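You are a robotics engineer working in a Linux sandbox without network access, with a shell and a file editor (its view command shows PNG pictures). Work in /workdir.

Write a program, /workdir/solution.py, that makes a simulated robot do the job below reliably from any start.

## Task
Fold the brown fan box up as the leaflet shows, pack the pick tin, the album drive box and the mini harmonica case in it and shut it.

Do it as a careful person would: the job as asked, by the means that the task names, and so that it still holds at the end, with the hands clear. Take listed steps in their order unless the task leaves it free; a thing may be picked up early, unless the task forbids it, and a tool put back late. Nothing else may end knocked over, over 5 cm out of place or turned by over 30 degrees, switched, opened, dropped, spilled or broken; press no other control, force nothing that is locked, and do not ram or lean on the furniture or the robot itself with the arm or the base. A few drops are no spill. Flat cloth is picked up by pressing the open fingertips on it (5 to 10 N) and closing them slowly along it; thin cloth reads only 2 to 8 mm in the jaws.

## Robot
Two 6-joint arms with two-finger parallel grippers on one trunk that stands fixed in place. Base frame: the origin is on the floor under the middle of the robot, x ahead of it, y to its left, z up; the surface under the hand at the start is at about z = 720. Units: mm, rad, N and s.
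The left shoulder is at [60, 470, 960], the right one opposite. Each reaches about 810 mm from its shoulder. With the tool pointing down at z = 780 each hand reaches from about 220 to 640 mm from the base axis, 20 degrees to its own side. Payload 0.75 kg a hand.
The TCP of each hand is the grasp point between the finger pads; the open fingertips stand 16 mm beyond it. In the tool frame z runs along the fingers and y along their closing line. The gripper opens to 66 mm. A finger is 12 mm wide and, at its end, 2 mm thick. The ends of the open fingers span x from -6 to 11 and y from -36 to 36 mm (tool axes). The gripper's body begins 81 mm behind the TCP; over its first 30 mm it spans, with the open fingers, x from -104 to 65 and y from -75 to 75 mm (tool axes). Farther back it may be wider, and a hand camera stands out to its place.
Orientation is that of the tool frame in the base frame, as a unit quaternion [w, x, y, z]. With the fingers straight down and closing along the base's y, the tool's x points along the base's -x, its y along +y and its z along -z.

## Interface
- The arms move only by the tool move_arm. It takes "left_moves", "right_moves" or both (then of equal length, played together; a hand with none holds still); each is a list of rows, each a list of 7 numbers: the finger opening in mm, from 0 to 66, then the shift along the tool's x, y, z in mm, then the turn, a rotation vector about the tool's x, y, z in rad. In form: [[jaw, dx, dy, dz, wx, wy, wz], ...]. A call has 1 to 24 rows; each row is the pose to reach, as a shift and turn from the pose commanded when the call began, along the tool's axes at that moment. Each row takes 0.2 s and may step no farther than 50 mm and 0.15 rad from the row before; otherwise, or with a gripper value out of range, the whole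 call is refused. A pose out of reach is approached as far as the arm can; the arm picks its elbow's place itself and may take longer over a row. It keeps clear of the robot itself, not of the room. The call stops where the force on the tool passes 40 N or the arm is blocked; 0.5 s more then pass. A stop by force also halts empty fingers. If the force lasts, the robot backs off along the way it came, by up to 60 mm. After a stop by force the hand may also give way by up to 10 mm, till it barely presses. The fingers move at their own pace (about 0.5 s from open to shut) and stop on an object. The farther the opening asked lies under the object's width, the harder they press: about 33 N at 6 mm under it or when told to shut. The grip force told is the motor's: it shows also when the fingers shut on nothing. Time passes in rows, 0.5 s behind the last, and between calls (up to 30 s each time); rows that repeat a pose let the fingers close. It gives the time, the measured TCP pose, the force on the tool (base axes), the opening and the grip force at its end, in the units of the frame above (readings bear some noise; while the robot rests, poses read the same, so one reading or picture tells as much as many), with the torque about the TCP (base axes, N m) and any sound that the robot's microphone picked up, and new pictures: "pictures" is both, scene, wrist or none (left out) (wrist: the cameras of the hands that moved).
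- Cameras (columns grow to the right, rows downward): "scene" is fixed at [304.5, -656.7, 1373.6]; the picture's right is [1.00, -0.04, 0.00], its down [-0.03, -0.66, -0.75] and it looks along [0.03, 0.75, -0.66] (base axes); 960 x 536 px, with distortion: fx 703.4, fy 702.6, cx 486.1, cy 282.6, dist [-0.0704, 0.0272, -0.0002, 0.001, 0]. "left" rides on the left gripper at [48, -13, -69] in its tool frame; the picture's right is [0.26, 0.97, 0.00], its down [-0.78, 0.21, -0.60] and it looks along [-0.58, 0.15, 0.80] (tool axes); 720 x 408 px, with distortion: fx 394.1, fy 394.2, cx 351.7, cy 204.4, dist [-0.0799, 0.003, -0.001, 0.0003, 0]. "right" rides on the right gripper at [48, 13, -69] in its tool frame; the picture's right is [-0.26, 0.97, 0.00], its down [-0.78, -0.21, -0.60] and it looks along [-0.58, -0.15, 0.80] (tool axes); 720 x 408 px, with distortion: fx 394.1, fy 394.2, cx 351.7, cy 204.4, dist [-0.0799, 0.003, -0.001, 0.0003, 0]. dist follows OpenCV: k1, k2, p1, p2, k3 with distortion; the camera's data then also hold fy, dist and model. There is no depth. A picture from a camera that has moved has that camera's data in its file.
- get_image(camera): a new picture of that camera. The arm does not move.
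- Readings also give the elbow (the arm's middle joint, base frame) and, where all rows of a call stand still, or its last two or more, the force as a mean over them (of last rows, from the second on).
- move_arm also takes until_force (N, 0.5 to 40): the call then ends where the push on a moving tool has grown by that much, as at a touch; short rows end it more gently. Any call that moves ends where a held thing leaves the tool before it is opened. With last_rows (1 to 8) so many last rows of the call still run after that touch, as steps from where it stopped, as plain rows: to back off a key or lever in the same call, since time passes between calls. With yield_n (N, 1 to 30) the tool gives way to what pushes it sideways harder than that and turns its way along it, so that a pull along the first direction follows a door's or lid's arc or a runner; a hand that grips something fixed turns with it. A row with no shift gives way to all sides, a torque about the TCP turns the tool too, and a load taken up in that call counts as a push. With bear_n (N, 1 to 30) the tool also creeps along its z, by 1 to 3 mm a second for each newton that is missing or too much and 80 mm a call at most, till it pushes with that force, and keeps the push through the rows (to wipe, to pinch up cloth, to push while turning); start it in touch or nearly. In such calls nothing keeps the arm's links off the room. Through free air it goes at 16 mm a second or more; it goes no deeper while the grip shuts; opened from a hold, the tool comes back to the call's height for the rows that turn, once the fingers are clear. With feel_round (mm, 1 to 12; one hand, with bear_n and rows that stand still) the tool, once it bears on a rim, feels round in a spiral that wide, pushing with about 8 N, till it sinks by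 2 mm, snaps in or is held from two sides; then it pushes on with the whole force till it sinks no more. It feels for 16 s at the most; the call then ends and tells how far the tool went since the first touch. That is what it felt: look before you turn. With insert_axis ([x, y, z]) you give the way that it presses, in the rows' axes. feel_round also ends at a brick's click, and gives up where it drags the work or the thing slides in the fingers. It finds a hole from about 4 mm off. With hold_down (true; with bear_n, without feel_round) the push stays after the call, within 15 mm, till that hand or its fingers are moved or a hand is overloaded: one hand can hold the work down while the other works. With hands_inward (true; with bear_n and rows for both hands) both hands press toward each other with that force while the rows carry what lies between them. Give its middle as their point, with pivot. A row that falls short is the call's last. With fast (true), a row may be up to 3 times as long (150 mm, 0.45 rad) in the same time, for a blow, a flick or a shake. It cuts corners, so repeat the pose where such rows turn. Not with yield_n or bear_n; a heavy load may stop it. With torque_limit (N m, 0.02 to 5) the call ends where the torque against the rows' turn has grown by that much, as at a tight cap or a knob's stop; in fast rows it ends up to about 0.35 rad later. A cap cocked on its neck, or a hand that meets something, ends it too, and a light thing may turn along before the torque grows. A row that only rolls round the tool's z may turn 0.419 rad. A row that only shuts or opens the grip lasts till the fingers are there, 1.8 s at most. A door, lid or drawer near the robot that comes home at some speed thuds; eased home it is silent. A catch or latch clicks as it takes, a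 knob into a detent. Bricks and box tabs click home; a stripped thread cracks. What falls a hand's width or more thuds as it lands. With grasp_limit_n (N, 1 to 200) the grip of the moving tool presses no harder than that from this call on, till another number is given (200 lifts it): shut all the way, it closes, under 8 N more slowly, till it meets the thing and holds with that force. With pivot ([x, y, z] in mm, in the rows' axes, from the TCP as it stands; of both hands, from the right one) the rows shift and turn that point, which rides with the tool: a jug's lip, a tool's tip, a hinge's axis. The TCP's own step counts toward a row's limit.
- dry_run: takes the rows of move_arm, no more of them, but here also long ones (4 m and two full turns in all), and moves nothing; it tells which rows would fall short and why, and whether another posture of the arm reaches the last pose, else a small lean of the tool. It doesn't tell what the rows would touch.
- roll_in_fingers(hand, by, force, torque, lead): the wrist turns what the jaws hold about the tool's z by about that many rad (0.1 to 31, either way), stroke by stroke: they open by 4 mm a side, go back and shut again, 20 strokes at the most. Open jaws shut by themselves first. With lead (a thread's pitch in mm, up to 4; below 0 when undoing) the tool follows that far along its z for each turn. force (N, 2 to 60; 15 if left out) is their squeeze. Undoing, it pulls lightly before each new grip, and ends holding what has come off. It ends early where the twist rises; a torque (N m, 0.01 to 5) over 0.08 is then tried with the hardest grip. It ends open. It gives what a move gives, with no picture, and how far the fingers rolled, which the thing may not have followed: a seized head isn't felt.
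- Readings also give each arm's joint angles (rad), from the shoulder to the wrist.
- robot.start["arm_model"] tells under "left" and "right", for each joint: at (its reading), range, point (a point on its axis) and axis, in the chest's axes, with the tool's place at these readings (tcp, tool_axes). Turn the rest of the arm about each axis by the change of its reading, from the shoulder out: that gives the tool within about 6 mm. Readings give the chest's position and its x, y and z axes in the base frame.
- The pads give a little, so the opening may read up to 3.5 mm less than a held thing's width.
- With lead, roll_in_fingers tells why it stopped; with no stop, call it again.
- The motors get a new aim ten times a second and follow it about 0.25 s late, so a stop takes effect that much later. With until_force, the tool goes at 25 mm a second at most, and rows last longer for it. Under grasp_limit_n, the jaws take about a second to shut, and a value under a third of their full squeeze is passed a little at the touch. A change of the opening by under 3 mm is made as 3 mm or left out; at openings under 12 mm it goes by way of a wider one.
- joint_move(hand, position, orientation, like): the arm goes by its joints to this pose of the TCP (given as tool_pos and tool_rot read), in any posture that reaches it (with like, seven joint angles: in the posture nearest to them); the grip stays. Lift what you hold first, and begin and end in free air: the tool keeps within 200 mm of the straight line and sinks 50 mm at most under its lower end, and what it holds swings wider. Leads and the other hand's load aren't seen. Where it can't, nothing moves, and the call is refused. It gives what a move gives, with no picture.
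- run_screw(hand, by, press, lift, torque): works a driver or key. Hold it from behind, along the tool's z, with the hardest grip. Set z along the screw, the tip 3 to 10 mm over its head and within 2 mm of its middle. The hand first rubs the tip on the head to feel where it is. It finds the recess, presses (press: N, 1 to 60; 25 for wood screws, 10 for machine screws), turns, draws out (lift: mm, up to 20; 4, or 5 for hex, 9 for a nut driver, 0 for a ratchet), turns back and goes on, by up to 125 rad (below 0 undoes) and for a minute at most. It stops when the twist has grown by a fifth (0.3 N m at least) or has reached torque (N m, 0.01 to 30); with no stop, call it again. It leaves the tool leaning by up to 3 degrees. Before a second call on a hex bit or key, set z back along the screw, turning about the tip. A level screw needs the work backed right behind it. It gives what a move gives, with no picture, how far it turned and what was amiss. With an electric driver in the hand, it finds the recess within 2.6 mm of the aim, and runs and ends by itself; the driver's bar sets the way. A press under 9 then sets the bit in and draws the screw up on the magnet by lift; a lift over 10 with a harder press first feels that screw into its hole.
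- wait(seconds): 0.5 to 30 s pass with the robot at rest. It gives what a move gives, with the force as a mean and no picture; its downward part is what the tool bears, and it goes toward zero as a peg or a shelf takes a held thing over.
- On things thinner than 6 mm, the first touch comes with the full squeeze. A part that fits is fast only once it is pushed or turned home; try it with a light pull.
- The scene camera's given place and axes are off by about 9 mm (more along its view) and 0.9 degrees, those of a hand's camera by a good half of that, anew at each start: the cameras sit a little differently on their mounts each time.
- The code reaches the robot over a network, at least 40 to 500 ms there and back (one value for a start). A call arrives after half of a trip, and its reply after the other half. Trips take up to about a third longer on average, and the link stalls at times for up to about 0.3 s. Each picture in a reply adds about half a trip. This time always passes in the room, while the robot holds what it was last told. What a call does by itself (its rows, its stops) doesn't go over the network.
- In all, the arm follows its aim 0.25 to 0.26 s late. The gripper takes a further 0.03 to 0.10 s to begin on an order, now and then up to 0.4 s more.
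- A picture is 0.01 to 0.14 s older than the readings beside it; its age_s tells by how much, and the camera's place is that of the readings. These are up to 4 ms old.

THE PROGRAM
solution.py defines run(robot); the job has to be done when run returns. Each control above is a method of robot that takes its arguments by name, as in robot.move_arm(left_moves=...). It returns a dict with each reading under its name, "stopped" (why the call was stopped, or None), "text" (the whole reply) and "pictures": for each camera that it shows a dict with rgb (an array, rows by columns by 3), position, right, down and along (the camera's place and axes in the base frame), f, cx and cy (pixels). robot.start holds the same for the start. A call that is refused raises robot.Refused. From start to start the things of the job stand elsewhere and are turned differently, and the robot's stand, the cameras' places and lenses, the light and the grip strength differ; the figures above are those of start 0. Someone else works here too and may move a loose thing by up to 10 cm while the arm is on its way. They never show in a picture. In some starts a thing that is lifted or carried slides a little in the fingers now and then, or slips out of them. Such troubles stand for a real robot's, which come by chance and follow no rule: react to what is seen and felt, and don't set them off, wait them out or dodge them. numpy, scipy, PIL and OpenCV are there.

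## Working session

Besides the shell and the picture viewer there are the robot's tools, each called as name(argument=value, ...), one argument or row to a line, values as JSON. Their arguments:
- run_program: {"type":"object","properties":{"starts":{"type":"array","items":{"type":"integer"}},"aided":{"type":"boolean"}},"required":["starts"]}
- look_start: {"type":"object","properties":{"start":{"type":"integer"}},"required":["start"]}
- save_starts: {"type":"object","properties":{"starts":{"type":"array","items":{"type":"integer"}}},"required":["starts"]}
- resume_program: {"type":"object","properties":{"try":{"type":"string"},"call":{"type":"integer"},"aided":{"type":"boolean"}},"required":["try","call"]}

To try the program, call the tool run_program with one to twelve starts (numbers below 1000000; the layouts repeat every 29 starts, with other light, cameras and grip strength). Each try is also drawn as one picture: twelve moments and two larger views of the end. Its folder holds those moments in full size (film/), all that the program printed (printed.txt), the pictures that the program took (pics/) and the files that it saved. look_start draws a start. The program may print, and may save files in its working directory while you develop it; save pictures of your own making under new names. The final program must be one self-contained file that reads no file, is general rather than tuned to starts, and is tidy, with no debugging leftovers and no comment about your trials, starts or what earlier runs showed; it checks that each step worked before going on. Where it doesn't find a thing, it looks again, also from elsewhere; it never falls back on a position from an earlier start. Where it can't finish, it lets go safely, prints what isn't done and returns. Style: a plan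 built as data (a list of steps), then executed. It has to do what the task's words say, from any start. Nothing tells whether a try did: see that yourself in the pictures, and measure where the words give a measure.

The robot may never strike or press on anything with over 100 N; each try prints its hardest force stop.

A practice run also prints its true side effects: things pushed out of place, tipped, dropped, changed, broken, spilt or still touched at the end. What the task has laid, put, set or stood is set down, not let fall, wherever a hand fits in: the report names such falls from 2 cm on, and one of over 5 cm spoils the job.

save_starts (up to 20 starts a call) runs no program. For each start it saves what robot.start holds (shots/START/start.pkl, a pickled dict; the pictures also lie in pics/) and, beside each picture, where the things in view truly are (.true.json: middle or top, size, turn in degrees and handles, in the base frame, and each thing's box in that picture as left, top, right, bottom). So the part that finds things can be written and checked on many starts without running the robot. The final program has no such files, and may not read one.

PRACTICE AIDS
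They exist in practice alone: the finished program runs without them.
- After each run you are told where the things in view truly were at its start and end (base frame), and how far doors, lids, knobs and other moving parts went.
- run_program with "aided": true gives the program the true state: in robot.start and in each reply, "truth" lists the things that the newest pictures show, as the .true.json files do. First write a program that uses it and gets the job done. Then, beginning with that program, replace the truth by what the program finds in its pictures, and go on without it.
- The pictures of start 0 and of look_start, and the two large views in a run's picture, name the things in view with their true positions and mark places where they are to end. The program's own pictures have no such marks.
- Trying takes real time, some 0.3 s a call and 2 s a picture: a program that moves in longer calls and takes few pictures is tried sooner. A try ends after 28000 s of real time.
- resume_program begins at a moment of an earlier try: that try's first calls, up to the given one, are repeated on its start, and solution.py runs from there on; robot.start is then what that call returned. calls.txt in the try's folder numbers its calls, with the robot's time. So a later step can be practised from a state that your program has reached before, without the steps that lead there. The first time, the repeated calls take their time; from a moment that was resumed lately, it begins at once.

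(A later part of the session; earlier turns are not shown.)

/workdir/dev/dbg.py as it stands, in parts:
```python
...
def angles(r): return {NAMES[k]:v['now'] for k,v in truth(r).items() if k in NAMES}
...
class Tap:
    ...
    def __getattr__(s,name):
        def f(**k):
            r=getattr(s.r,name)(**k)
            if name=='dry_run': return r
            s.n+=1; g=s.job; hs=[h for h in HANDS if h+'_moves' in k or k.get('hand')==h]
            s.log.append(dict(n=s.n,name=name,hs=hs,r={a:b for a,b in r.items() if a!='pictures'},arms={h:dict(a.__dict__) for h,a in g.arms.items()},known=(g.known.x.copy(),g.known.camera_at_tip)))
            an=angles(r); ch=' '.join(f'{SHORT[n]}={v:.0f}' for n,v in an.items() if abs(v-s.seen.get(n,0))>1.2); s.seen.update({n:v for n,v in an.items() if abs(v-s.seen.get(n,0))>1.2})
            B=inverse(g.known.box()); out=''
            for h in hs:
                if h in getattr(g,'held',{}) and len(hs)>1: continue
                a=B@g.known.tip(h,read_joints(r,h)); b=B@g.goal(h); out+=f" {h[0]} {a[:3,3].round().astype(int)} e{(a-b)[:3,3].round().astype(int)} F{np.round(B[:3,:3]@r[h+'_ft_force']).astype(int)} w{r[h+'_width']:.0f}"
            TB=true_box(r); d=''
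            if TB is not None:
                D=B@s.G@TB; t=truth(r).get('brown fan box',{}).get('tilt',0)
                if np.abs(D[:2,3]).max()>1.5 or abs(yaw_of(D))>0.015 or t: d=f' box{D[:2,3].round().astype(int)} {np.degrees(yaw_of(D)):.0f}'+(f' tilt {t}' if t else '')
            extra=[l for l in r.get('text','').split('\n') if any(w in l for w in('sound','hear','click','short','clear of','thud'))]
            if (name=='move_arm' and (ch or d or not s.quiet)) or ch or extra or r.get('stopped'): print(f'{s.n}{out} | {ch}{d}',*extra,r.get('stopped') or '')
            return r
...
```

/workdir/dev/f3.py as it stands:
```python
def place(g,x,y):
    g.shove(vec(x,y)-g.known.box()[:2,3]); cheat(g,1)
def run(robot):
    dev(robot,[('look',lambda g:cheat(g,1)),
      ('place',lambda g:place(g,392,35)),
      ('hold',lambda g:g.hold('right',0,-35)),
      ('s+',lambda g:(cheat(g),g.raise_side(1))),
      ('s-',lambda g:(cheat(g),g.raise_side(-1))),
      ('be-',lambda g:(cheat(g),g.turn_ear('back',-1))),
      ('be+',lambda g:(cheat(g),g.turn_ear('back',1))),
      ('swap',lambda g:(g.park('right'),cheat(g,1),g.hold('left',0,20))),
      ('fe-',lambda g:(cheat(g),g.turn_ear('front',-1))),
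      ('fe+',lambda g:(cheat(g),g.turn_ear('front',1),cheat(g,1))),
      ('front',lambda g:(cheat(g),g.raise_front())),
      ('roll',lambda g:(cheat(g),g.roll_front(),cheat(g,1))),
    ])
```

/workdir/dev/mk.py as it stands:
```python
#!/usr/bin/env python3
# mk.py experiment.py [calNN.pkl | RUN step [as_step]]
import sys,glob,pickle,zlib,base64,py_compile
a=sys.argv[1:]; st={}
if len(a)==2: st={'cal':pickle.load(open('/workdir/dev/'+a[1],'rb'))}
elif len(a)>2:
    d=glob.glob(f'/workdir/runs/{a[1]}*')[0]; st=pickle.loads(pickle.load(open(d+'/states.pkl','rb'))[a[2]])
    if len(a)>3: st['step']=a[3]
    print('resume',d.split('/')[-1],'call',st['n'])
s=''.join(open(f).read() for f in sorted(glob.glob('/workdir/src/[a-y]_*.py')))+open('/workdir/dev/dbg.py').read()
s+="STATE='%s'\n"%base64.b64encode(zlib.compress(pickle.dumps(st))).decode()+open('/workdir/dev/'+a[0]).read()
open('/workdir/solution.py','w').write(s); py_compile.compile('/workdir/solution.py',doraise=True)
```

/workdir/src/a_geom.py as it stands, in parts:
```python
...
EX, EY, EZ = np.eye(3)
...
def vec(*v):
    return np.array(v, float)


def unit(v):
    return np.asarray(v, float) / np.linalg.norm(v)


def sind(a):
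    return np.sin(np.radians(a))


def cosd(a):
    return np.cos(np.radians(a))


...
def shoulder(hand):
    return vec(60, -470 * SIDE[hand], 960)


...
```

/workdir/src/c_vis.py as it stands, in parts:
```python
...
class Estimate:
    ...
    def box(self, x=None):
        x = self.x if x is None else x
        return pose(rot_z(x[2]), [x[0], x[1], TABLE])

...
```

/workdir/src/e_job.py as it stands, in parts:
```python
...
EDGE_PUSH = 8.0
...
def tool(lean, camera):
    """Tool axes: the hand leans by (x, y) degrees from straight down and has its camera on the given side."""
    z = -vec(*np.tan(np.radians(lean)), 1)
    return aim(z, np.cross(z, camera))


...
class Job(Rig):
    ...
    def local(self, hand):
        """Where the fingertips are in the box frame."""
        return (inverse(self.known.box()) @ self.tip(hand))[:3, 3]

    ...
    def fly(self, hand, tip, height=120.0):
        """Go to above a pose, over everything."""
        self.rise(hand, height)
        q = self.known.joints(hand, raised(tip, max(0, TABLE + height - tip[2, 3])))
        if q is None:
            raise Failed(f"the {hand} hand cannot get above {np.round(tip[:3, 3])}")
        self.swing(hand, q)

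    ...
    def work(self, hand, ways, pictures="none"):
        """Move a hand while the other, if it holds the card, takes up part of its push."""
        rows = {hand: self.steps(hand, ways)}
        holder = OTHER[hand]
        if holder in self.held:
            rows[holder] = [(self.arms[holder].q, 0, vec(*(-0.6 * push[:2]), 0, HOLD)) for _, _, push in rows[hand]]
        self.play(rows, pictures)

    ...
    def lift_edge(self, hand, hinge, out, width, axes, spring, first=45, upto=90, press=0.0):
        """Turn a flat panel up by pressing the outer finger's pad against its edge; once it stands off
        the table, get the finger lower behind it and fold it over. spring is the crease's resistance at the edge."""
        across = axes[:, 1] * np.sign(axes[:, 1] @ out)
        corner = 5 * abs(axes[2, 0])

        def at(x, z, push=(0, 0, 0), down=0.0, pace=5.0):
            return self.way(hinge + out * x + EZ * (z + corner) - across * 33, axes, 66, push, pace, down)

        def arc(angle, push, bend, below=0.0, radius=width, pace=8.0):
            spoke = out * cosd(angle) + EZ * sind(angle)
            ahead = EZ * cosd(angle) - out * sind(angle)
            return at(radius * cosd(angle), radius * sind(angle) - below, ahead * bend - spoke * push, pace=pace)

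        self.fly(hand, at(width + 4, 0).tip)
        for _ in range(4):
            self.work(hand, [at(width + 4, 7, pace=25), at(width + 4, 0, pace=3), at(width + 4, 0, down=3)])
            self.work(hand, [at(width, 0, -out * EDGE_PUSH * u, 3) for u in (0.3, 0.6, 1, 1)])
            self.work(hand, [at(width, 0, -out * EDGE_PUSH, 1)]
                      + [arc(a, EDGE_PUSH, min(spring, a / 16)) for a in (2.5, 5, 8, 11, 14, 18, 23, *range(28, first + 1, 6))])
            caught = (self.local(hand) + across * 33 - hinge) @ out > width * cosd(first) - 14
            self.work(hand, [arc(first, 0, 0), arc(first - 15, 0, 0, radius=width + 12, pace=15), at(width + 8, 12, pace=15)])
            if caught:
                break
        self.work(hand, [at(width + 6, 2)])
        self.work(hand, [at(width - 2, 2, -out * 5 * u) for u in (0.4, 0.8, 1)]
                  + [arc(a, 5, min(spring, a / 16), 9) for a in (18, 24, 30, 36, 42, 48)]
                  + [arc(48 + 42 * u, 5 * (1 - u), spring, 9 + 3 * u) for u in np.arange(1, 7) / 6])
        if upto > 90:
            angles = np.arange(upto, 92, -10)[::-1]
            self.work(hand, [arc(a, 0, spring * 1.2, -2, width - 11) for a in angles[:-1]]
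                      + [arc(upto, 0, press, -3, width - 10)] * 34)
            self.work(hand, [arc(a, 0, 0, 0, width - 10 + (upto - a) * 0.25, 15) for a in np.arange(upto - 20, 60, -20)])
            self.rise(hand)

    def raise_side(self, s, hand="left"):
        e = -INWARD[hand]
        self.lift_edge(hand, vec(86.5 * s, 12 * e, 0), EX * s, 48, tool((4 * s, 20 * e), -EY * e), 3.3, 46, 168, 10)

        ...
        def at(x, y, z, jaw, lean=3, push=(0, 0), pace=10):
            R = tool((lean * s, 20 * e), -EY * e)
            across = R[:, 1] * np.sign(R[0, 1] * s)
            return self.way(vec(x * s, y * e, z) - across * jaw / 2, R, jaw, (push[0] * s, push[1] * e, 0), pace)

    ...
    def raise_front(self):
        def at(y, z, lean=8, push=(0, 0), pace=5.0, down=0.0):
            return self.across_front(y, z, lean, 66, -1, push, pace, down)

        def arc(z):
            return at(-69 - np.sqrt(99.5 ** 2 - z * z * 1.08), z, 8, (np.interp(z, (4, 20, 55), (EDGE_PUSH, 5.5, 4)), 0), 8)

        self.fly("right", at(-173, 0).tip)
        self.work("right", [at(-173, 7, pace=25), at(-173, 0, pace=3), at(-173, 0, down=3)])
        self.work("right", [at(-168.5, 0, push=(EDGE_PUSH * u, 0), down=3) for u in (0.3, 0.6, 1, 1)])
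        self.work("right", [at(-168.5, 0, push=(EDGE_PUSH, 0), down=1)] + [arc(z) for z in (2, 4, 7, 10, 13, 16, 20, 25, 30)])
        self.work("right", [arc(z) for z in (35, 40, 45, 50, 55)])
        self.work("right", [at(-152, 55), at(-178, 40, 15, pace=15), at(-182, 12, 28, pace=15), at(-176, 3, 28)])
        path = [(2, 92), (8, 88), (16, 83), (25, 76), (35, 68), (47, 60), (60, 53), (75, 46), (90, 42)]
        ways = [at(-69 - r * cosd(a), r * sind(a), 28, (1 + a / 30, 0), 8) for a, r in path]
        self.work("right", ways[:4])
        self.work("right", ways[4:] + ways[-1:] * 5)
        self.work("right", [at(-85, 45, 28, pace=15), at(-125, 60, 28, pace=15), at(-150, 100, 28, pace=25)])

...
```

resume_program(
  try="016_start17",
  call=9,
  aided=true,
)

```text
start 17: the program ran to its end; ended at 142 s after 73 calls; force stops 0; side effects: fan box is still touched; picture: runs/038_start17/film.png
truly, at the start (base frame, mm): brown fan box middle [441.0, 89.0, 722.0], turned 8.0 degrees; pick tin middle [438.0, -224.0, 732.0], turned 85.0 degrees; brown fan box inside top [441.0, 90.0, 723.0], turned 8.0 degrees; album drive box middle [364.0, -223.0, 733.0], turned 89.0 degrees; mini harmonica case middle [294.0, -222.0, 734.0], turned 94.0 degrees; folded tour t-shirt middle [431.0, -441.0, 772.0], turned -90.0 degrees; folded tour t-shirt middle [427.0, -439.0, 751.0], turned -89.0 degrees; merchandise tray middle [366.0, -223.0, 725.0], turned 89.0 degrees; folded tour t-shirt middle [427.0, -445.0, 730.0], turned -91.0 degrees; brown fan box left side middle [332.0, 72.0, 722.0], turned to 0.0 degrees (shut 90.0, open 0.0); brown fan box left front ear middle [346.0, -21.0, 722.0], turned to -0.0 degrees (shut 90.0, open 0.0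); brown fan box left back ear middle [318.0, 164.0, 721.0], turned to 0.0 degrees (shut 90.0, open 0.0); brown fan box front wall middle [455.0, -4.0, 722.0], turned to -0.0 degrees (shut 90.0, open 0.0); brown fan box wall top middle [459.0, -31.0, 722.0], turned to -0.0 degrees (shut 90.0, open 0.0); brown fan box inner wall middle [463.0, -57.0, 722.0], turned to 0.0 degrees (shut 90.0, open 0.0); brown fan box back wall middle [428.0, 181.0, 722.0], turned to 0.2 degrees (shut 90.0, open 0.0)
truly, at the end (base frame, mm): brown fan box middle [386.0, 40.0, 721.0], turned 18.0 degrees; brown fan box inside top [385.0, 42.0, 723.0], turned 18.0 degrees; mini harmonica case middle [294.0, -222.0, 734.0], turned 94.0 degrees; brown fan box right side middle [491.0, 75.0, 722.0], turned to 0.0 degrees (shut 90.0, open 0.0); brown fan box front wall middle [415.0, -48.0, 722.0], turned to 0.1 degrees (shut 90.0, open 0.0); brown fan box right back ear middle [462.0, 163.0, 722.0], turned to 0.4 degrees (shut 90.0, open 0.0); brown fan box wall top middle [424.0, -74.0, 722.0], turned to -0.0 degrees (shut 90.0, open 0.0); brown fan box inner wall middle [432.0, -100.0, 722.0], turned to -0.0 degrees (shut 90.0, open 0.0); brown fan box left side middle [281.0, 6.0, 722.0], turned to 0.3 degrees (shut 90.0, open 0.0); brown fan box right front ear middle [521.0, -15.0, 722.0], turned to 0.1 degrees (shut 90.0, open 0.0); brown fan box left front ear middle [311.0, -84.0, 722.0], turned to 0.1 degrees (shut 90.0, open 0.0); brown fan box back wall middle [357.0, 129.0, 721.0], turned to 0.0 degrees (shut 90.0, open 0.0); brown fan box right lid wing middle [423.0, 247.0, 722.0], turned to 0.1 degrees (shut 90.0, open 0.0); brown fan box left back ear middle [252.0, 94.0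, 722.0], turned to 0.4 degrees (shut 90.0, open 0.0); brown fan box lid middle [329.0, 212.0, 722.0], turned to -0.0 degrees (shut 90.0, open 0.0); merchandise tray middle [366.0, -223.0, 725.0], turned 89.0 degrees
truly, parts that move: brown fan box left side turns from 90 (shut) to 0 (open) degrees: 0 at the start, 0 to 0.4 on the way, 0.3 at the end; brown fan box left front ear turns from 90 (shut) to 0 (open) degrees: -0 at the start, -0 to 0.2 on the way, 0.1 at the end; brown fan box left back ear turns from 90 (shut) to 0 (open) degrees: 0 at the start, 0 to 0.4 on the way, 0.4 at the end; brown fan box front wall turns from 90 (shut) to 0 (open) degrees: -0 at the start, -0 to 0.2 on the way, 0.1 at the end; brown fan box wall top turns from 90 (shut) to 0 (open) degrees: -0 at the start, -0 to -0 on the way, -0 at the end; brown fan box inner wall turns from 90 (shut) to 0 (open) degrees: 0 at the start, 0 to 0 on the way, -0 at the end; brown fan box back wall turns from 90 (shut) to 0 (open) degrees: 0.2 at the start, 0 to 0.2 on the way, 0 at the end; brown fan box right side turns from 90 (shut) to 0 (open) degrees: 0.2 at the start, 0 to 11.3 on the way, 0 at the end
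== s+ @ 9
1 {}  push e[-0.8  3.2 -1.3] F[22 -7  3] | e[-1.1  5.1 -2.4] F[21 -6 -7] -> 7.1 set 0.5
1 {'press': 6}  push e[-0.2  2.8 -1.7] F[12  4  6] | e[-1.6  3.1  0.1] F[21 -6 -6] -> 10.3 set 0.0
1 {'press': 9}  push e[-0.1  0.3 -1.1] F[21 -7  7] | e[-1.6  2.6  0.5] F[21 -7 -6] -> 10.0 set 0.0
1 {'lean': 10}  push e[ 0.2  2.9 -1.3] F[19 -5  4] | e[-1.6  4.   0.5] F[18 -3 -5] -> 10.8 set 0.0
1 {'press': 6, 'slant': 15}  push e[ 0.7  1.4 -1.3] F[16 -2  6] | e[-1.8  4.8 -0.5] F[14  1 -4] -> 10.6 set 0.2
1 {'press': 6, 'lean': 0}  push e[-6.4 -2.1  1.6] F[13  0 12] | e[-45.1 -20.6  -4.5] F[  7 -10  -4] -> 0.0 set 0.0
1 {}  push e[-0.5  2.6 -1.8] F[20 -5  3] | e[-2.4  5.2  1.3] F[16 -3 -6] -> 11.1 set 0.0
1 {'press': 6}  push e[ 0.3  2.3 -2. ] F[18 -3  6] | e[-0.9  4.7  1.2] F[19 -7 -6] -> 10.9 set 0.0
1 {'press': 9}  push e[-0.7  2.1 -1.3] F[19 -5  6] | e[-1.1  2.5  0.6] F[20 -8 -5] -> 11.2 set 0.0
1 {'lean': 10}  push e[ 1.6  3.4 -2.1] F[21 -9  4] | e[0.4 5.2 0.7] F[21 -8 -5] -> 11.3 set 0.1
1 {'press': 6, 'slant': 15}  push e[-0.1  0.8 -1.7] F[19 -7  6] | e[-1.5  1.3  0.8] F[20 -9 -5] -> 11.2 set 0.0
1 {'press': 6, 'lean': 0}  push e[-11.7  -2.    2. ] F[11  0 12] | e[-49.6 -17.7  -4.4] F[ 6 -9 -5] -> 0.0 set 0.0
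1 {}  push e[ 0.4  2.9 -1.6] F[11  2  7] | e[-0.4  4.3 -0.4] F[21 -7 -6] -> 9.9 set 0.0
1 {'press': 6}  push e[ 0.6  0.9 -0.9] F[15 -1  6] | e[-1.4  2.9  1.2] F[20 -7 -6] -> 11.0 set 0.0
1 {'press': 9}  push e[-0.5  3.3 -1.4] F[17 -3 11] | e[-0.7  2.7 -0.5] F[19 -6 -6] -> 8.8 set 0.0
1 {'lean': 10}  push e[-0.   0.8 -1.2] F[17 -3  6] | e[-1.1  2.5  1.4] F[20 -8 -5] -> 10.9 set 0.0
1 {'press': 6, 'slant': 15}  push e[-0.3  0.5 -1.7] F[19 -6  6] | e[-0.6  1.9  0.8] F[ 20 -10  -5] -> 10.9 set 0.0
1 {'press': 6, 'lean': 0}  push e[-8.7 -3.5  2.5] F[11  0 13] | e[-52.4 -17.2  -5.2] F[  5 -10  -6] -> 0.0 set 0.0
== end @ 82
{'s+': 0}
```

```bash
cd /workdir && python3 - <<'E'
s=open('src/e_job.py').read()
s=s.replace('''        corner = 5 * abs(axes[2, 0])
''','''        corner = 5 * abs(axes[2, 0])
        inward = unit((self.known.box()[:3, 3] - shoulder(hand))[:2]) @ (self.known.box()[:3, :3] @ out)[:2]
        down = 4.5 + 2.5 * inward
''')
s=s.replace("at(width + 4, 0, down=3)])","at(width + 4, 0, down=down)])").replace("-out * EDGE_PUSH * u, 3) for u","-out * EDGE_PUSH * u, down) for u")
s=s.replace('''            angles = np.arange(upto, 92, -10)[::-1]
            self.work(hand, [arc(a, 0, spring * 1.2, -2, width - 11) for a in angles[:-1]]
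                      + [arc(upto, 0, press, -3, width - 10)] * 34)
''','''            self.work(hand, [arc(a, 0, spring * 1.2, -2, width - 11) for a in range(100, 141, 10)])
            for _ in range(8):
                spoke = self.local(hand) + across * 33 - hinge - EZ * (corner + 3)
                reached = np.degrees(np.arctan2(spoke[2], spoke @ out))
                self.work(hand, [arc(min(upto, reached + 6), 0, press, -3, width - 9)] * 3)
''')
s=s.replace("tool((4 * s, 20 * e), -EY * e), 3.3, 46, 168, 10)","tool((9 * s, 22 * e), -EY * e), 3.3, 46, 164, 12)")
open('src/e_job.py','w').write(s)
s=open('dev/f3.py').read()
s=s.replace("place(g,392,35)","place(g,372,45)")
open('dev/f3.py','w').write(s)
E
python3 dev/mk.py f3.py cal17.pkl
```

```text
(no output)
```

run_program(
  starts=[17],
  aided=true,
)

```text
start 17: the program ran to its end; ended at 54 s after 29 calls; force stops 0; side effects: fan box is still touched; picture: runs/039_start17/film.png
truly, at the start (base frame, mm): brown fan box middle [441.0, 89.0, 722.0], turned 8.0 degrees; pick tin middle [438.0, -224.0, 732.0], turned 85.0 degrees; brown fan box inside top [441.0, 90.0, 723.0], turned 8.0 degrees; album drive box middle [364.0, -223.0, 733.0], turned 89.0 degrees; mini harmonica case middle [294.0, -222.0, 734.0], turned 94.0 degrees; folded tour t-shirt middle [431.0, -441.0, 772.0], turned -90.0 degrees; folded tour t-shirt middle [427.0, -439.0, 751.0], turned -89.0 degrees; merchandise tray middle [366.0, -223.0, 725.0], turned 89.0 degrees; folded tour t-shirt middle [427.0, -445.0, 730.0], turned -91.0 degrees; brown fan box left side middle [332.0, 72.0, 722.0], turned to 0.0 degrees (shut 90.0, open 0.0); brown fan box left front ear middle [346.0, -21.0, 722.0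], turned to -0.0 degrees (shut 90.0, open 0.0); brown fan box left back ear middle [318.0, 164.0, 721.0], turned to 0.0 degrees (shut 90.0, open 0.0); brown fan box front wall middle [455.0, -4.0, 722.0], turned to -0.0 degrees (shut 90.0, open 0.0); brown fan box wall top middle [459.0, -31.0, 722.0], turned to -0.0 degrees (shut 90.0, open 0.0); brown fan box inner wall middle [463.0, -57.0, 722.0], turned to 0.0 degrees (shut 90.0, open 0.0); brown fan box back wall middle [428.0, 181.0, 722.0], turned to 0.2 degrees (shut 90.0, open 0.0)
truly, at the end (base frame, mm): brown fan box middle [377.0, 47.0, 721.0], turned 7.0 degrees; pick tin middle [438.0, -224.0, 732.0], turned 85.0 degrees; brown fan box inside top [377.0, 49.0, 723.0], turned 7.0 degrees; album drive box middle [364.0, -223.0, 733.0], turned 89.0 degrees; mini harmonica case middle [294.0, -222.0, 734.0], turned 94.0 degrees; brown fan box front wall middle [389.0, -45.0, 722.0], turned to 0.1 degrees (shut 90.0, open 0.0); brown fan box left side middle [267.0, 34.0, 722.0], turned to 0.3 degrees (shut 90.0, open 0.0); brown fan box wall top middle [392.0, -73.0, 722.0], turned to 0.0 degrees (shut 90.0, open 0.0); brown fan box right side middle [461.0, 58.0, 746.0], turned to 95.2 degrees (shut 90.0, open 0.0); brown fan box left back ear middle [256.0, 126.0, 722.0], turned to 0.2 degrees (shut 90.0, open 0.0); brown fan box inner wall middle [396.0, -99.0, 722.0], turned to 0.0 degrees (shut 90.0, open 0.0); brown fan box right front ear middle [492.0, -26.0, 747.0], turned to -43.9 degrees (shut 90.0, open 0.0); brown fan box left front ear middle [279.0, -61.0, 722.0], turned to 0.1 degrees (shut 90.0, open 0.0); brown fan box back wall middle [366.0, 140.0, 721.0], turned to 0.0 degrees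 (shut 90.0, open 0.0); brown fan box right back ear middle [469.0, 144.0, 747.0], turned to -44.0 degrees (shut 90.0, open 0.0); brown fan box left lid wing middle [255.0, 218.0, 722.0], turned to 0.0 degrees (shut 90.0, open 0.0)
truly, parts that move: brown fan box left side turns from 90 (shut) to 0 (open) degrees: 0 at the start, 0 to 0.3 on the way, 0.3 at the end; brown fan box left front ear turns from 90 (shut) to 0 (open) degrees: -0 at the start, -0 to 0.2 on the way, 0.1 at the end; brown fan box left back ear turns from 90 (shut) to 0 (open) degrees: 0 at the start, 0 to 0.2 on the way, 0.2 at the end; brown fan box front wall turns from 90 (shut) to 0 (open) degrees: -0 at the start, -0 to 0.1 on the way, 0.1 at the end; brown fan box wall top turns from 90 (shut) to 0 (open) degrees: -0 at the start, -0 to -0 on the way, 0 at the end; brown fan box inner wall turns from 90 (shut) to 0 (open) degrees: 0 at the start, 0 to 0 on the way, 0 at the end; brown fan box back wall turns from 90 (shut) to 0 (open) degrees: 0.2 at the start, 0 to 0.2 on the way, 0 at the end; brown fan box right side turns from 90 (shut) to 0 (open) degrees: 0 at the start, 0 to 160.8 on the way, 95.2 at the end
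== look @ 0
   box [442.1  85.2] 8.0
== place @ 1
4 l [-76 -29  84] e[-1  1  1] F[-1  1 -5] w0 |  box[-67 -33] -3 
   box [380.7  43.7] 4.6
== hold @ 5
6 l [ -8   2 120] e[0 0 0] F[ 0  0 -5] w0 |  
9 r [ -1 -33   4] e[-1  2  0] F[ 3  5 15] w0 |  
== s+ @ 9
11 l [105  13   6] e[-1  1 -1] F[ 2 -1  9] w66 |  
12 l [101  15   6] e[-1  3 -1] F[23 -8  3] w66 |  
13 l [84 17 42] e[-4  5  1] F[16 -2  1] w66 | s+=49 box[-2  0] 2 
14 l [110  12  20] e[0 0 1] F[-10   7   2] w66 | s+=21 box[-2  0] 2 
15 l [110  13  11] e[2 1 2] F[ 2 -1  2] w66 |  box[-2  0] 2 
16 l [47 11 41] e[-7 -1 -2] F[12 -9 -6] w66 | s+=100 box[-2  0] 2 
17 l [24 12 35] e[-2  0  2] F[ 8 -4  4] w66 | s+=136 fe+=-2 be+=-2 box[-2  0] 2 
18 l [21 12 30] e[-1  0 -1] F[13 -1 11] w66 | s+=145 be+=-21 fe+=-21 box[-2  0] 2 
19 l [17 12 27] e[-1  0  0] F[11 -3 14] w66 | s+=152 be+=-44 fe+=-44 box[-2  0] 2 
20 l [15 11 21] e[-2 -1 -2] F[10 -4 14] w66 | s+=160 be+=-76 fe+=-76 box[-3  0] 2 
21 l [15 12 21] e[-2  0  0] F[ 9 -4 16] w66 |  box[-3  0] 2 
22 l [15 11 21] e[-2 -1  0] F[10 -3 16] w66 | be+=-78 fe+=-78 box[-3  0] 2 
23 l [14 12 20] e[-2  0  0] F[10 -4 16] w66 |  box[-3  0] 2 
24 l [14 12 20] e[-2  0  0] F[ 9 -4 15] w66 |  box[-3  0] 2 
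25 l [14 12 20] e[-2  0  0] F[ 9 -4 16] w66 |  box[-3  0] 2 
26 l [82 13 63] e[0 1 0] F[-9  7  2] w66 | s+=95 be+=-44 fe+=-44 box[-3  0] 2 
27 l [ 82  12 119] e[ 0  0 -1] F[ 0  0 -5] w66 |  box[-3  0] 2 
== s- @ 27
29 l [-108   10   60] e[-2 -2 53] F[ 0 -3  3] w66 |  left hand out of reach, approached as far as the arm can: row 3 (row 3: the arm would meet the robot's body; short by 4.0 mm and 0.0 rad) 
s, 48, tool((9 * s, 22 * e), -EY * e), 3.3, 46, 164, 12)
    ~~~~~~~~~~~~~~^^^^^^^^^^^^^^^^^^^^^^^^^^^^^^^^^^^^^^^^^^^^^^^^^^^^^^^^^^^^^^^^^^^^^^^^^^^^^^^^^^^^^^^^^^^^^^
  File "solution.py", line 663, in lift_edge
    self.work(hand, [at(width + 4, 7, pace=25), at(width + 4, 0, pace=3), at(width + 4, 0, down=down)])
    ~~~~~~~~~^^^^^^^^^^^^^^^^^^^^^^^^^^^^^^^^^^^^^^^^^^^^^^^^^^^^^^^^^^^^^^^^^^^^^^^^^^^^^^^^^^^^^^^^^^
  File "solution.py", line 630, in work
    self.play(rows, pictures)
    ~~~~~~~~~^^^^^^^^^^^^^^^^
  File "solution.py", line 546, in play
    raise Failed(f"the arm was stopped: {self.reply['stopped'] or 'out of reach'}")
<run_path>.Failed: the arm was stopped: out of reach

{'s+': 95, 'fe+': -44, 'be+': -44}
```

```bash
cd /workdir && cat $(ls -d runs/* | tail -1)/printed.txt | head -66
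```

```text
== look @ 0
   box [442.1  85.2] 8.0
== place @ 1
4 l [-76 -29  84] e[-1  1  1] F[-1  1 -5] w0 |  box[-67 -33] -3 
   box [380.7  43.7] 4.6
== hold @ 5
6 l [ -8   2 120] e[0 0 0] F[ 0  0 -5] w0 |  
9 r [ -1 -33   4] e[-1  2  0] F[ 3  5 15] w0 |  
== s+ @ 9
11 l [105  13   6] e[-1  1 -1] F[ 2 -1  9] w66 |  
12 l [101  15   6] e[-1  3 -1] F[23 -8  3] w66 |  
13 l [84 17 42] e[-4  5  1] F[16 -2  1] w66 | s+=49 box[-2  0] 2 
14 l [110  12  20] e[0 0 1] F[-10   7   2] w66 | s+=21 box[-2  0] 2 
15 l [110  13  11] e[2 1 2] F[ 2 -1  2] w66 |  box[-2  0] 2 
16 l [47 11 41] e[-7 -1 -2] F[12 -9 -6] w66 | s+=100 box[-2  0] 2 
17 l [24 12 35] e[-2  0  2] F[ 8 -4  4] w66 | s+=136 fe+=-2 be+=-2 box[-2  0] 2 
18 l [21 12 30] e[-1  0 -1] F[13 -1 11] w66 | s+=145 be+=-21 fe+=-21 box[-2  0] 2 
19 l [17 12 27] e[-1  0  0] F[11 -3 14] w66 | s+=152 be+=-44 fe+=-44 box[-2  0] 2 
20 l [15 11 21] e[-2 -1 -2] F[10 -4 14] w66 | s+=160 be+=-76 fe+=-76 box[-3  0] 2 
21 l [15 12 21] e[-2  0  0] F[ 9 -4 16] w66 |  box[-3  0] 2 
22 l [15 11 21] e[-2 -1  0] F[10 -3 16] w66 | be+=-78 fe+=-78 box[-3  0] 2 
23 l [14 12 20] e[-2  0  0] F[10 -4 16] w66 |  box[-3  0] 2 
24 l [14 12 20] e[-2  0  0] F[ 9 -4 15] w66 |  box[-3  0] 2 
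25 l [14 12 20] e[-2  0  0] F[ 9 -4 16] w66 |  box[-3  0] 2 
26 l [82 13 63] e[0 1 0] F[-9  7  2] w66 | s+=95 be+=-44 fe+=-44 box[-3  0] 2 
27 l [ 82  12 119] e[ 0  0 -1] F[ 0  0 -5] w66 |  box[-3  0] 2 
== s- @ 27
29 l [-108   10   60] e[-2 -2 53] F[ 0 -3  3] w66 |  left hand out of reach, approached as far as the arm can: row 3 (row 3: the arm would meet the robot's body; short by 4.0 mm and 0.0 rad) 
s, 48, tool((9 * s, 22 * e), -EY * e), 3.3, 46, 164, 12)
    ~~~~~~~~~~~~~~^^^^^^^^^^^^^^^^^^^^^^^^^^^^^^^^^^^^^^^^^^^^^^^^^^^^^^^^^^^^^^^^^^^^^^^^^^^^^^^^^^^^^^^^^^^^^^
  File "solution.py", line 663, in lift_edge
    self.work(hand, [at(width + 4, 7, pace=25), at(width + 4, 0, pace=3), at(width + 4, 0, down=down)])
    ~~~~~~~~~^^^^^^^^^^^^^^^^^^^^^^^^^^^^^^^^^^^^^^^^^^^^^^^^^^^^^^^^^^^^^^^^^^^^^^^^^^^^^^^^^^^^^^^^^^
  File "solution.py", line 630, in work
    self.play(rows, pictures)
    ~~~~~~~~~^^^^^^^^^^^^^^^^
  File "solution.py", line 546, in play
    raise Failed(f"the arm was stopped: {self.reply['stopped'] or 'out of reach'}")
<run_path>.Failed: the arm was stopped: out of reach

{'s+': 95, 'fe+': -44, 'be+': -44}
```

```bash
cd /workdir && python3 - <<'E'
s=open('src/e_job.py').read()
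s=s.replace("tool((9 * s, 22 * e), -EY * e), 3.3, 46, 164, 12)","tool((7 * s + 2, 22 * e), -EY * e), 3.3, 46, 164, 12)")
open('src/e_job.py','w').write(s)
s=open('dev/f3.py').read()
s=s.replace("place(g,372,45)","place(g,386,45)")
open('dev/f3.py','w').write(s)
s=open('dev/dbg.py').read()
s=s.replace("if (name=='move_arm' and (ch or d or not s.quiet)) or ch","if (name=='move_arm' and not s.quiet) or ch")
open('dev/dbg.py','w').write(s)
E
sed -i "s/    dev(robot,\[('look',lambda g:cheat(g,1)),/    dev(robot,[('look',lambda g:(setattr(g.robot,'quiet',True),cheat(g,1))),/; s/('front',lambda g:(cheat(g),/('front',lambda g:(setattr(g.robot,'quiet',False),cheat(g),/" dev/f3.py; python3 dev/mk.py f3.py cal17.pkl
```

```text
(no output)
```

run_program(
  starts=[17],
  aided=true,
)

```text
start 17: the program ran to its end; ended at 190 s after 90 calls; force stops 0; side effects: fan box is still touched; picture: runs/040_start17/film.png
truly, at the start (base frame, mm): brown fan box middle [441.0, 89.0, 722.0], turned 8.0 degrees; pick tin middle [438.0, -224.0, 732.0], turned 85.0 degrees; brown fan box inside top [441.0, 90.0, 723.0], turned 8.0 degrees; album drive box middle [364.0, -223.0, 733.0], turned 89.0 degrees; mini harmonica case middle [294.0, -222.0, 734.0], turned 94.0 degrees; folded tour t-shirt middle [431.0, -441.0, 772.0], turned -90.0 degrees; folded tour t-shirt middle [427.0, -439.0, 751.0], turned -89.0 degrees; merchandise tray middle [366.0, -223.0, 725.0], turned 89.0 degrees; folded tour t-shirt middle [427.0, -445.0, 730.0], turned -91.0 degrees; brown fan box left side middle [332.0, 72.0, 722.0], turned to 0.0 degrees (shut 90.0, open 0.0); brown fan box left front ear middle [346.0, -21.0, 722.0], turned to -0.0 degrees (shut 90.0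, open 0.0); brown fan box left back ear middle [318.0, 164.0, 721.0], turned to 0.0 degrees (shut 90.0, open 0.0); brown fan box front wall middle [455.0, -4.0, 722.0], turned to -0.0 degrees (shut 90.0, open 0.0); brown fan box wall top middle [459.0, -31.0, 722.0], turned to -0.0 degrees (shut 90.0, open 0.0); brown fan box inner wall middle [463.0, -57.0, 722.0], turned to 0.0 degrees (shut 90.0, open 0.0); brown fan box back wall middle [428.0, 181.0, 722.0], turned to 0.2 degrees (shut 90.0, open 0.0)
truly, at the end (base frame, mm): brown fan box middle [399.0, 50.0, 721.0], turned 7.0 degrees; pick tin middle [438.0, -224.0, 732.0], turned 85.0 degrees; brown fan box inside top [399.0, 52.0, 723.0], turned 7.0 degrees; album drive box middle [364.0, -223.0, 733.0], turned 89.0 degrees; mini harmonica case middle [294.0, -222.0, 734.0], turned 94.0 degrees; brown fan box back wall middle [388.0, 143.0, 722.0], turned to 0.2 degrees (shut 90.0, open 0.0); brown fan box left back ear middle [329.0, 116.0, 746.0], turned to 72.4 degrees (shut 90.0, open 0.0); brown fan box right back ear middle [452.0, 132.0, 746.0], turned to 69.5 degrees (shut 90.0, open 0.0); brown fan box left side middle [312.0, 40.0, 746.0], turned to 88.0 degrees (shut 90.0, open 0.0); brown fan box right side middle [486.0, 60.0, 746.0], turned to 88.1 degrees (shut 90.0, open 0.0); brown fan box left front ear middle [349.0, -30.0, 746.0], turned to 74.9 degrees (shut 90.0, open 0.0); brown fan box right front ear middle [467.0, -17.0, 746.0], turned to 72.8 degrees (shut 90.0, open 0.0); brown fan box front wall middle [410.0, -43.0, 721.0], turned to -0.0 degrees (shut 90.0, open 0.0); brown fan box inner wall middle [416.0, -91.0, 737.0], turned to 34.4 degrees (shut 90.0, open 0.0); brown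 fan box wall top middle [413.0, -70.0, 722.0], turned to 5.5 degrees (shut 90.0, open 0.0); brown fan box lid middle [377.0, 230.0, 722.0], turned to -0.3 degrees (shut 90.0, open 0.0)
truly, parts that move: brown fan box left side turns from 90 (shut) to 0 (open) degrees: 0 at the start, 0 to 160.7 on the way, 88 at the end; brown fan box left front ear turns from 90 (shut) to 0 (open) degrees: -0 at the start, -77.9 to 135 on the way, 74.9 at the end; brown fan box left back ear turns from 90 (shut) to 0 (open) degrees: 0 at the start, -77.9 to 130.6 on the way, 72.4 at the end; brown fan box front wall turns from 90 (shut) to 0 (open) degrees: -0 at the start, -0 to 5.9 on the way, -0 at the end; brown fan box wall top turns from 90 (shut) to 0 (open) degrees: -0 at the start, -0 to 20.2 on the way, 5.5 at the end; brown fan box inner wall turns from 90 (shut) to 0 (open) degrees: 0 at the start, -1.6 to 34.5 on the way, 34.4 at the end; brown fan box back wall turns from 90 (shut) to 0 (open) degrees: 0.2 at the start, 0 to 0.2 on the way, 0.2 at the end; brown fan box right side turns from 90 (shut) to 0 (open) degrees: 0 at the start, 0 to 161 on the way, 88.1 at the end
  23] e[-1  1 -1] F[-8  2 16] w66 | s-=150 be-=-41 fe-=-41 box[ 3 -2] -4 
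38 l [-17  13  18] e[ 0  1 -1] F[-7  3 17] w66 | s-=160 be-=-75 fe-=-75 box[ 3 -2] -4 
39 l [-17  13  17] e[-1  1 -1] F[-6  3 18] w66 | be-=-77 fe-=-77 box[ 3 -2] -4 
42 l [-16  13  18] e[ 0  1 -1] F[-7  3 18] w66 | fe-=-78 box[ 3 -2] -4 
43 l [-16  13  18] e[ 0  1 -1] F[-5  1 18] w66 | be-=-78 box[ 3 -2] -4 
44 l [-82  12  62] e[0 0 0] F[ 4 -8 -3] w66 | s-=95 be-=-44 fe-=-44 box[ 3 -2] -4 
== be- @ 45
47 l [-33  90  11] e[ 0  0 -1] F[-5  6  2] w44 | be-=59 s-=92 
48 l [-46  49   8] e[-2 -2  0] F[-3  5  2] w24 | be-=131 s-=90 
49 l [-34  89  13] e[-1  0  1] F[ 5 -5 -5] w44 | be-=72 
== be+ @ 50
52 l [31 88 12] e[-2 -2  0] F[ 7 -3 -4] w44 | be+=66 s+=92 
53 l [44 52  7] e[ 1  0 -2] F[-5  6  3] w24 | be+=126 s+=90 
54 l [34 90 10] e[ 1  1 -2] F[-6  5  2] w44 | be+=70 s+=89 
== swap @ 55
   box [393.5  42.9] 2.9
== fe- @ 60
62 r [-34 -87  11] e[-1  2 -1] F[-6 -6  2] w44 | fe-=67 
63 r [-48 -48   9] e[-4  3  0] F[-5 -7  2] w24 | fe-=135 
64 r [-35 -88  13] e[-2  1  1] F[ 7  6 -5] w44 | fe-=75 s-=88 
== fe+ @ 65
67 r [ 31 -88  11] e[-2  2 -1] F[10  6 -6] w44 | fe+=69 s+=90 
68 r [ 44 -49   9] e[0 3 0] F[-6 -6  2] w24 | fe+=132 
69 r [ 34 -91  11] e[ 1 -1 -1] F[-8 -6  2] w44 | fe+=73 s+=89 
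   box [393.9  42.9] 2.9
== front @ 71
73 r [  -1 -142    4] e[-1 -2  0] F[-1 -2 11] w66 |  
74 r [  -1 -138    4] e[-1 -3 -1] F[ -6 -17  13] w66 |  
75 r [   0 -134   29] e[ 0 -3 -5] F[ -1 -10  -3] w66 | inner=9 top=9 front=6 
76 r [ -12 -100   62] e[-12  17   2] F[-1  1 -5] w66 | front=0 top=3 inner=-2 
77 r [  -1 -148   18] e[-1 -1  0] F[-5 -4  3] w66 |  
78 r [   9 -131   43] e[  9 -22  -4] F[ -4 -14  -1] w66 | inner=13 top=20 box[3 3] 2 
79 r [-13 -27  60] e[-13  12   3] F[-6 -6  2] w66 | top=6 inner=34 box[6 5] 3 
80 r [   0 -121  115] e[ 0  0 -1] F[ 8  6 -4] w66 |  box[6 4] 4 
== roll @ 80
81 r [-10 -83  75] e[-10  12   1] F[-7 -5  2] w45 |  
82 r [-15 -53  62] e[-15  12  -4] F[-8 -7  1] w45 |  
83 r [ -5 -58  33] e[ -5  -4 -10] F[-6 -6  2] w45 |  
84 r [-14 -43  24] e[-14  10  -8] F[-8 -8  2] w36 |  
85 r [-15 -41  19] e[-15  17  -1] F[ -9 -12   3] w25 |  
86 r [-14 -46  19] e[-14  20   4] F[-10 -11   2] w9 |  
87 r [ -4 -61  15] e[-4  9  0] F[11 11 -5] w0 |  
88 r [  0 -64  16] e[0 1 1] F[-10  -9   2] w29 |  
89 r [  0 -68 119] e[ 0 -3 -1] F[ 0  0 -4] w29 |  
   box [399.7  46.8] 6.3
== end @ 90
{'s+': 89, 'fe+': 73, 'be+': 70, 's-': 88, 'be-': 72, 'fe-': 75, 'inner': 34, 'top': 6, 'front': 0}
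```

```bash
cd /workdir && cat $(ls -d runs/* | tail -1)/printed.txt | head -48
```

```text
== look @ 0
   box [442.1  85.2] 8.0
== place @ 1
   box [392.5  44.5] 4.8
== hold @ 5
== s+ @ 9
13 l [83 17 44] e[-4  5  2] F[17 -3  2] w66 | s+=50 box[-2  0] 1 
14 l [109  13  19] e[0 1 0] F[-9  8  3] w66 | s+=21 box[-2  0] 1 
16 l [47 11 40] e[-7 -1 -3] F[12 -8 -6] w66 | s+=102 box[-2  0] 1 
17 l [24 12 36] e[-2  0  3] F[ 8 -3  3] w66 | s+=136 fe+=-2 be+=-2 box[-2  0] 1 
18 l [20 12 32] e[-2  0 -1] F[13 -3 10] w66 | s+=144 be+=-20 fe+=-20 box[-2  0] 1 
19 l [17 12 27] e[-2  0  0] F[11 -2 14] w66 | s+=152 be+=-45 fe+=-45 box[-2  0] 1 
20 l [14 12 22] e[-2  0 -1] F[ 9 -4 16] w66 | s+=161 be+=-77 fe+=-77 box[-2  0] 1 
22 l [14 12 21] e[-2  0  0] F[ 7 -2 18] w66 | be+=-78 fe+=-78 box[-3  0] 1 
26 l [82 14 64] e[0 2 1] F[-8  7  2] w66 | s+=95 be+=-44 fe+=-44 box[-3  0] 2 
== s- @ 27
31 l [-88  18  34] e[-1  6 -5] F[-14   6   1] w66 | s-=38 box[ 2 -2] -3 
32 l [-110   14   15] e[-1  2 -2] F[0 0 3] w66 | s-=14 box[ 2 -2] -3 
34 l [-48  13  41] e[6 1 0] F[-7  6  5] w66 | s-=96 box[ 3 -2] -4 
35 l [-24  13  30] e[1 1 0] F[-7  7  9] w66 | s-=137 be-=-3 fe-=-3 box[ 3 -2] -4 
36 l [-21  13  27] e[ 0  1 -1] F[-12   3  15] w66 | s-=145 be-=-22 fe-=-22 box[ 3 -2] -4 
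37 l [-19  13  23] e[-1  1 -1] F[-8  2 16] w66 | s-=150 be-=-41 fe-=-41 box[ 3 -2] -4 
38 l [-17  13  18] e[ 0  1 -1] F[-7  3 17] w66 | s-=160 be-=-75 fe-=-75 box[ 3 -2] -4 
39 l [-17  13  17] e[-1  1 -1] F[-6  3 18] w66 | be-=-77 fe-=-77 box[ 3 -2] -4 
42 l [-16  13  18] e[ 0  1 -1] F[-7  3 18] w66 | fe-=-78 box[ 3 -2] -4 
43 l [-16  13  18] e[ 0  1 -1] F[-5  1 18] w66 | be-=-78 box[ 3 -2] -4 
44 l [-82  12  62] e[0 0 0] F[ 4 -8 -3] w66 | s-=95 be-=-44 fe-=-44 box[ 3 -2] -4 
== be- @ 45
47 l [-33  90  11] e[ 0  0 -1] F[-5  6  2] w44 | be-=59 s-=92 
48 l [-46  49   8] e[-2 -2  0] F[-3  5  2] w24 | be-=131 s-=90 
49 l [-34  89  13] e[-1  0  1] F[ 5 -5 -5] w44 | be-=72 
== be+ @ 50
52 l [31 88 12] e[-2 -2  0] F[ 7 -3 -4] w44 | be+=66 s+=92 
53 l [44 52  7] e[ 1  0 -2] F[-5  6  3] w24 | be+=126 s+=90 
54 l [34 90 10] e[ 1  1 -2] F[-6  5  2] w44 | be+=70 s+=89 
== swap @ 55
   box [393.5  42.9] 2.9
== fe- @ 60
62 r [-34 -87  11] e[-1  2 -1] F[-6 -6  2] w44 | fe-=67 
63 r [-48 -48   9] e[-4  3  0] F[-5 -7  2] w24 | fe-=135 
64 r [-35 -88  13] e[-2  1  1] F[ 7  6 -5] w44 | fe-=75 s-=88 
== fe+ @ 65
67 r [ 31 -88  11] e[-2  2 -1] F[10  6 -6] w44 | fe+=69 s+=90 
68 r [ 44 -49   9] e[0 3 0] F[-6 -6  2] w24 | fe+=132 
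69 r [ 34 -91  11] e[ 1 -1 -1] F[-8 -6  2] w44 | fe+=73 s+=89 
   box [393.9  42.9] 2.9
== front @ 71
73 r [  -1 -142    4] e[-1 -2  0] F[-1 -2 11] w66 |  
```

```bash
cd /workdir && python3 - <<'E'
s=open('src/e_job.py').read()
i=s.index("        def arc(z):"); j=s.index("        path = [(2, 92)")
s=s[:i]+'''        def arc(angle):
            spoke, ahead = vec(-cosd(angle), sind(angle)), vec(sind(angle), cosd(angle))
            return at(*(vec(-121, 0) + 47.5 * spoke), 9, ahead * min(4, angle / 9) - spoke * 9, 8)

        self.fly("right", at(-173, 0).tip)
        self.work("right", [at(-173, 7, pace=25), at(-173, 0, pace=3), at(-173, 0, down=3)])
        self.work("right", [at(-168.5, 0, push=(9 * u, 0), down=3) for u in (0.3, 0.6, 1, 1)])
        self.work("right", [at(-168.5, 0, push=(9, 0), down=1)] + [arc(a) for a in (2.5, 5, 8, 11, 14, 18, 23, 28, 34, 40, 45, 50, 54, 54, 54)])
        self.work("right", [at(-152, 37), at(-175, 34, 15, pace=15), at(-182, 12, 28, pace=15), at(-176, 2, 28)])
'''+s[j:]
open('src/e_job.py','w').write(s)
E
python3 dev/mk.py f3.py 040 front
```

```text
resume 040_start17 call 71
```

resume_program(
  try="040_start17",
  call=71,
  aided=true,
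)

```text
start 17: the program ran to its end; ended at 180 s after 12 calls; force stops 1, the hardest at 40 N; side effects: fan box is still touched; fan box front is still touched; fan box inner is still touched; picture: runs/041_start17/film.png
truly, at the start (base frame, mm): brown fan box middle [441.0, 89.0, 722.0], turned 8.0 degrees; pick tin middle [438.0, -224.0, 732.0], turned 85.0 degrees; brown fan box inside top [441.0, 90.0, 723.0], turned 8.0 degrees; album drive box middle [364.0, -223.0, 733.0], turned 89.0 degrees; mini harmonica case middle [294.0, -222.0, 734.0], turned 94.0 degrees; folded tour t-shirt middle [431.0, -441.0, 772.0], turned -90.0 degrees; folded tour t-shirt middle [427.0, -439.0, 751.0], turned -89.0 degrees; merchandise tray middle [366.0, -223.0, 725.0], turned 89.0 degrees; folded tour t-shirt middle [427.0, -445.0, 730.0], turned -91.0 degrees; brown fan box left side middle [332.0, 72.0, 722.0], turned to 0.0 degrees (shut 90.0, open 0.0); brown fan box left front ear middle [346.0, -21.0, 722.0], turned to -0.0 degrees (shut 90.0, open 0.0); brown fan box left back ear middle [318.0, 164.0, 721.0], turned to 0.0 degrees (shut 90.0, open 0.0); brown fan box front wall middle [455.0, -4.0, 722.0], turned to -0.0 degrees (shut 90.0, open 0.0); brown fan box wall top middle [459.0, -31.0, 722.0], turned to -0.0 degrees (shut 90.0, open 0.0); brown fan box inner wall middle [463.0, -57.0, 722.0], turned to 0.0 degrees (shut 90.0, open 0.0); brown fan box back wall middle [428.0, 181.0, 722.0], turned to 0.2 degrees (shut 90.0, open 0.0)
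truly, at the end (base frame, mm): brown fan box middle [396.0, 49.0, 721.0], turned 4.0 degrees; brown fan box inside top [396.0, 50.0, 723.0], turned 4.0 degrees; mini harmonica case middle [294.0, -222.0, 734.0], turned 94.0 degrees; brown fan box inner wall middle [399.0, 8.0, 773.0], turned to 71.7 degrees (shut 90.0, open 0.0); brown fan box wall top middle [401.0, -17.0, 773.0], turned to 22.7 degrees (shut 90.0, open 0.0); brown fan box front wall middle [401.0, -20.0, 746.0], turned to 92.0 degrees (shut 90.0, open 0.0); brown fan box back wall middle [389.0, 142.0, 722.0], turned to 0.1 degrees (shut 90.0, open 0.0); brown fan box left front ear middle [338.0, -16.0, 750.0], turned to 101.2 degrees (shut 90.0, open 0.0); brown fan box left back ear middle [325.0, 117.0, 749.0], turned to 72.4 degrees (shut 90.0, open 0.0); brown fan box right back ear middle [455.0, 128.0, 749.0], turned to 69.5 degrees (shut 90.0, open 0.0); brown fan box left side middle [306.0, 42.0, 745.0], turned to 80.5 degrees (shut 90.0, open 0.0); brown fan box right side middle [486.0, 55.0, 745.0], turned to 80.5 degrees (shut 90.0, open 0.0); brown fan box lid middle [382.0, 229.0, 722.0], turned to -0.1 degrees (shut 90.0, open 0.0); brown fan box left lid wing middle [282.0, 225.0, 722.0], turned to 0.0 degrees (shut 90.0, open 0.0); brown fan box right lid wing middle [481.0, 240.0, 722.0], turned to 0.1 degrees (shut 90.0, open 0.0); merchandise tray middle [366.0, -223.0, 725.0], turned 89.0 degrees
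truly, parts that move: brown fan box left side turns from 90 (shut) to 0 (open) degrees: 0 at the start, 0 to 160.7 on the way, 80.5 at the end; brown fan box left front ear turns from 90 (shut) to 0 (open) degrees: -0 at the start, -77.9 to 135 on the way, 101.2 at the end; brown fan box left back ear turns from 90 (shut) to 0 (open) degrees: 0 at the start, -77.9 to 130.6 on the way, 72.4 at the end; brown fan box front wall turns from 90 (shut) to 0 (open) degrees: -0 at the start, -0.2 to 95.1 on the way, 92 at the end; brown fan box wall top turns from 90 (shut) to 0 (open) degrees: -0 at the start, -0 to 23.9 on the way, 22.7 at the end; brown fan box inner wall turns from 90 (shut) to 0 (open) degrees: 0 at the start, 0 to 71.7 on the way, 71.7 at the end; brown fan box back wall turns from 90 (shut) to 0 (open) degrees: 0.2 at the start, 0 to 0.2 on the way, 0.1 at the end; brown fan box right side turns from 90 (shut) to 0 (open) degrees: 0 at the start, 0 to 161 on the way, 80.5 at the end
== front @ 71
73 r [  -2 -142    4] e[-2 -2  0] F[-2 -2  9] w66 |  
74 r [   0 -137    5] e[ 0 -2  0] F[ -6 -19  14] w66 |  
75 r [   0 -123   39] e[ 0 -6 -4] F[-10 -24  14] w66 | inner=39 top=9 
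76 r [  -2 -146   17] e[-2  1  0] F[-5 -4  4] w66 | inner=16 top=0 
77 r [   0 -113   45] e[ 0 -5 -2] F[-2 -6 -4] w66 | inner=32 top=10 front=9 
78 r [ -1 -37  63] e[-1  3  6] F[ -9 -15  11] w66 | inner=17 top=1 front=95 fe+=124 fe-=125 s-=78 s+=78 
79 r [   1 -121  118] e[1 0 3] F[ 7  6 -3] w66 | front=48 fe-=77 fe+=77 
== roll @ 79
80 r [ -6 -89  74] e[-6  6  0] F[-7 -6  2] w45 | inner=18 top=3 front=84 fe-=88 fe+=88 
81 r [-12 -56  64] e[-12   9  -3] F[-8 -9  5] w45 | inner=39 top=16 front=93 fe-=106 fe+=107 
82 r [ -9 -50  47] e[-9  4  5] F[-12 -11  17] w45 | top=24 inner=62 fe-=104 
83 r [ -4 -47  46] e[-4  6 15] F[4 6 2] w43 | inner=71 front=92 fe-=101 fe+=101 s-=80 s+=80 box[2 2] 1 stopped in row 4 (right hand): the force on the tool passed its limit at 40 N (the readings are from after the stop); the commanded pose is now the measured one
                          ~~~~~~~~~~~~^^
  File "solution.py", line 750, in roll_front
    self.work("right", [outer(36, 20, 40, (3, -6)), outer(28, 11.5, 35, (3, -5.5))], "wrist")
    ~~~~~~~~~^^^^^^^^^^^^^^^^^^^^^^^^^^^^^^^^^^^^^^^^^^^^^^^^^^^^^^^^^^^^^^^^^^^^^^^^^^^^^^^^
  File "solution.py", line 630, in work
    self.play(rows, pictures)
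    ~~~~~~~~~^^^^^^^^^^^^^^^^
  File "solution.py", line 546, in play
    raise Failed(f"the arm was stopped: {self.reply['stopped'] or 'out of reach'}")
<run_path>.Failed: the arm was stopped: stopped in row 4 (right hand): the force on the tool passed its limit at 40 N (the readings are from after the stop); the commanded pose is now the measured one

{'s+': 80, 'fe+': 101, 'be+': 70, 's-': 80, 'be-': 72, 'fe-': 101, 'inner': 71, 'top': 24, 'front': 92}
```

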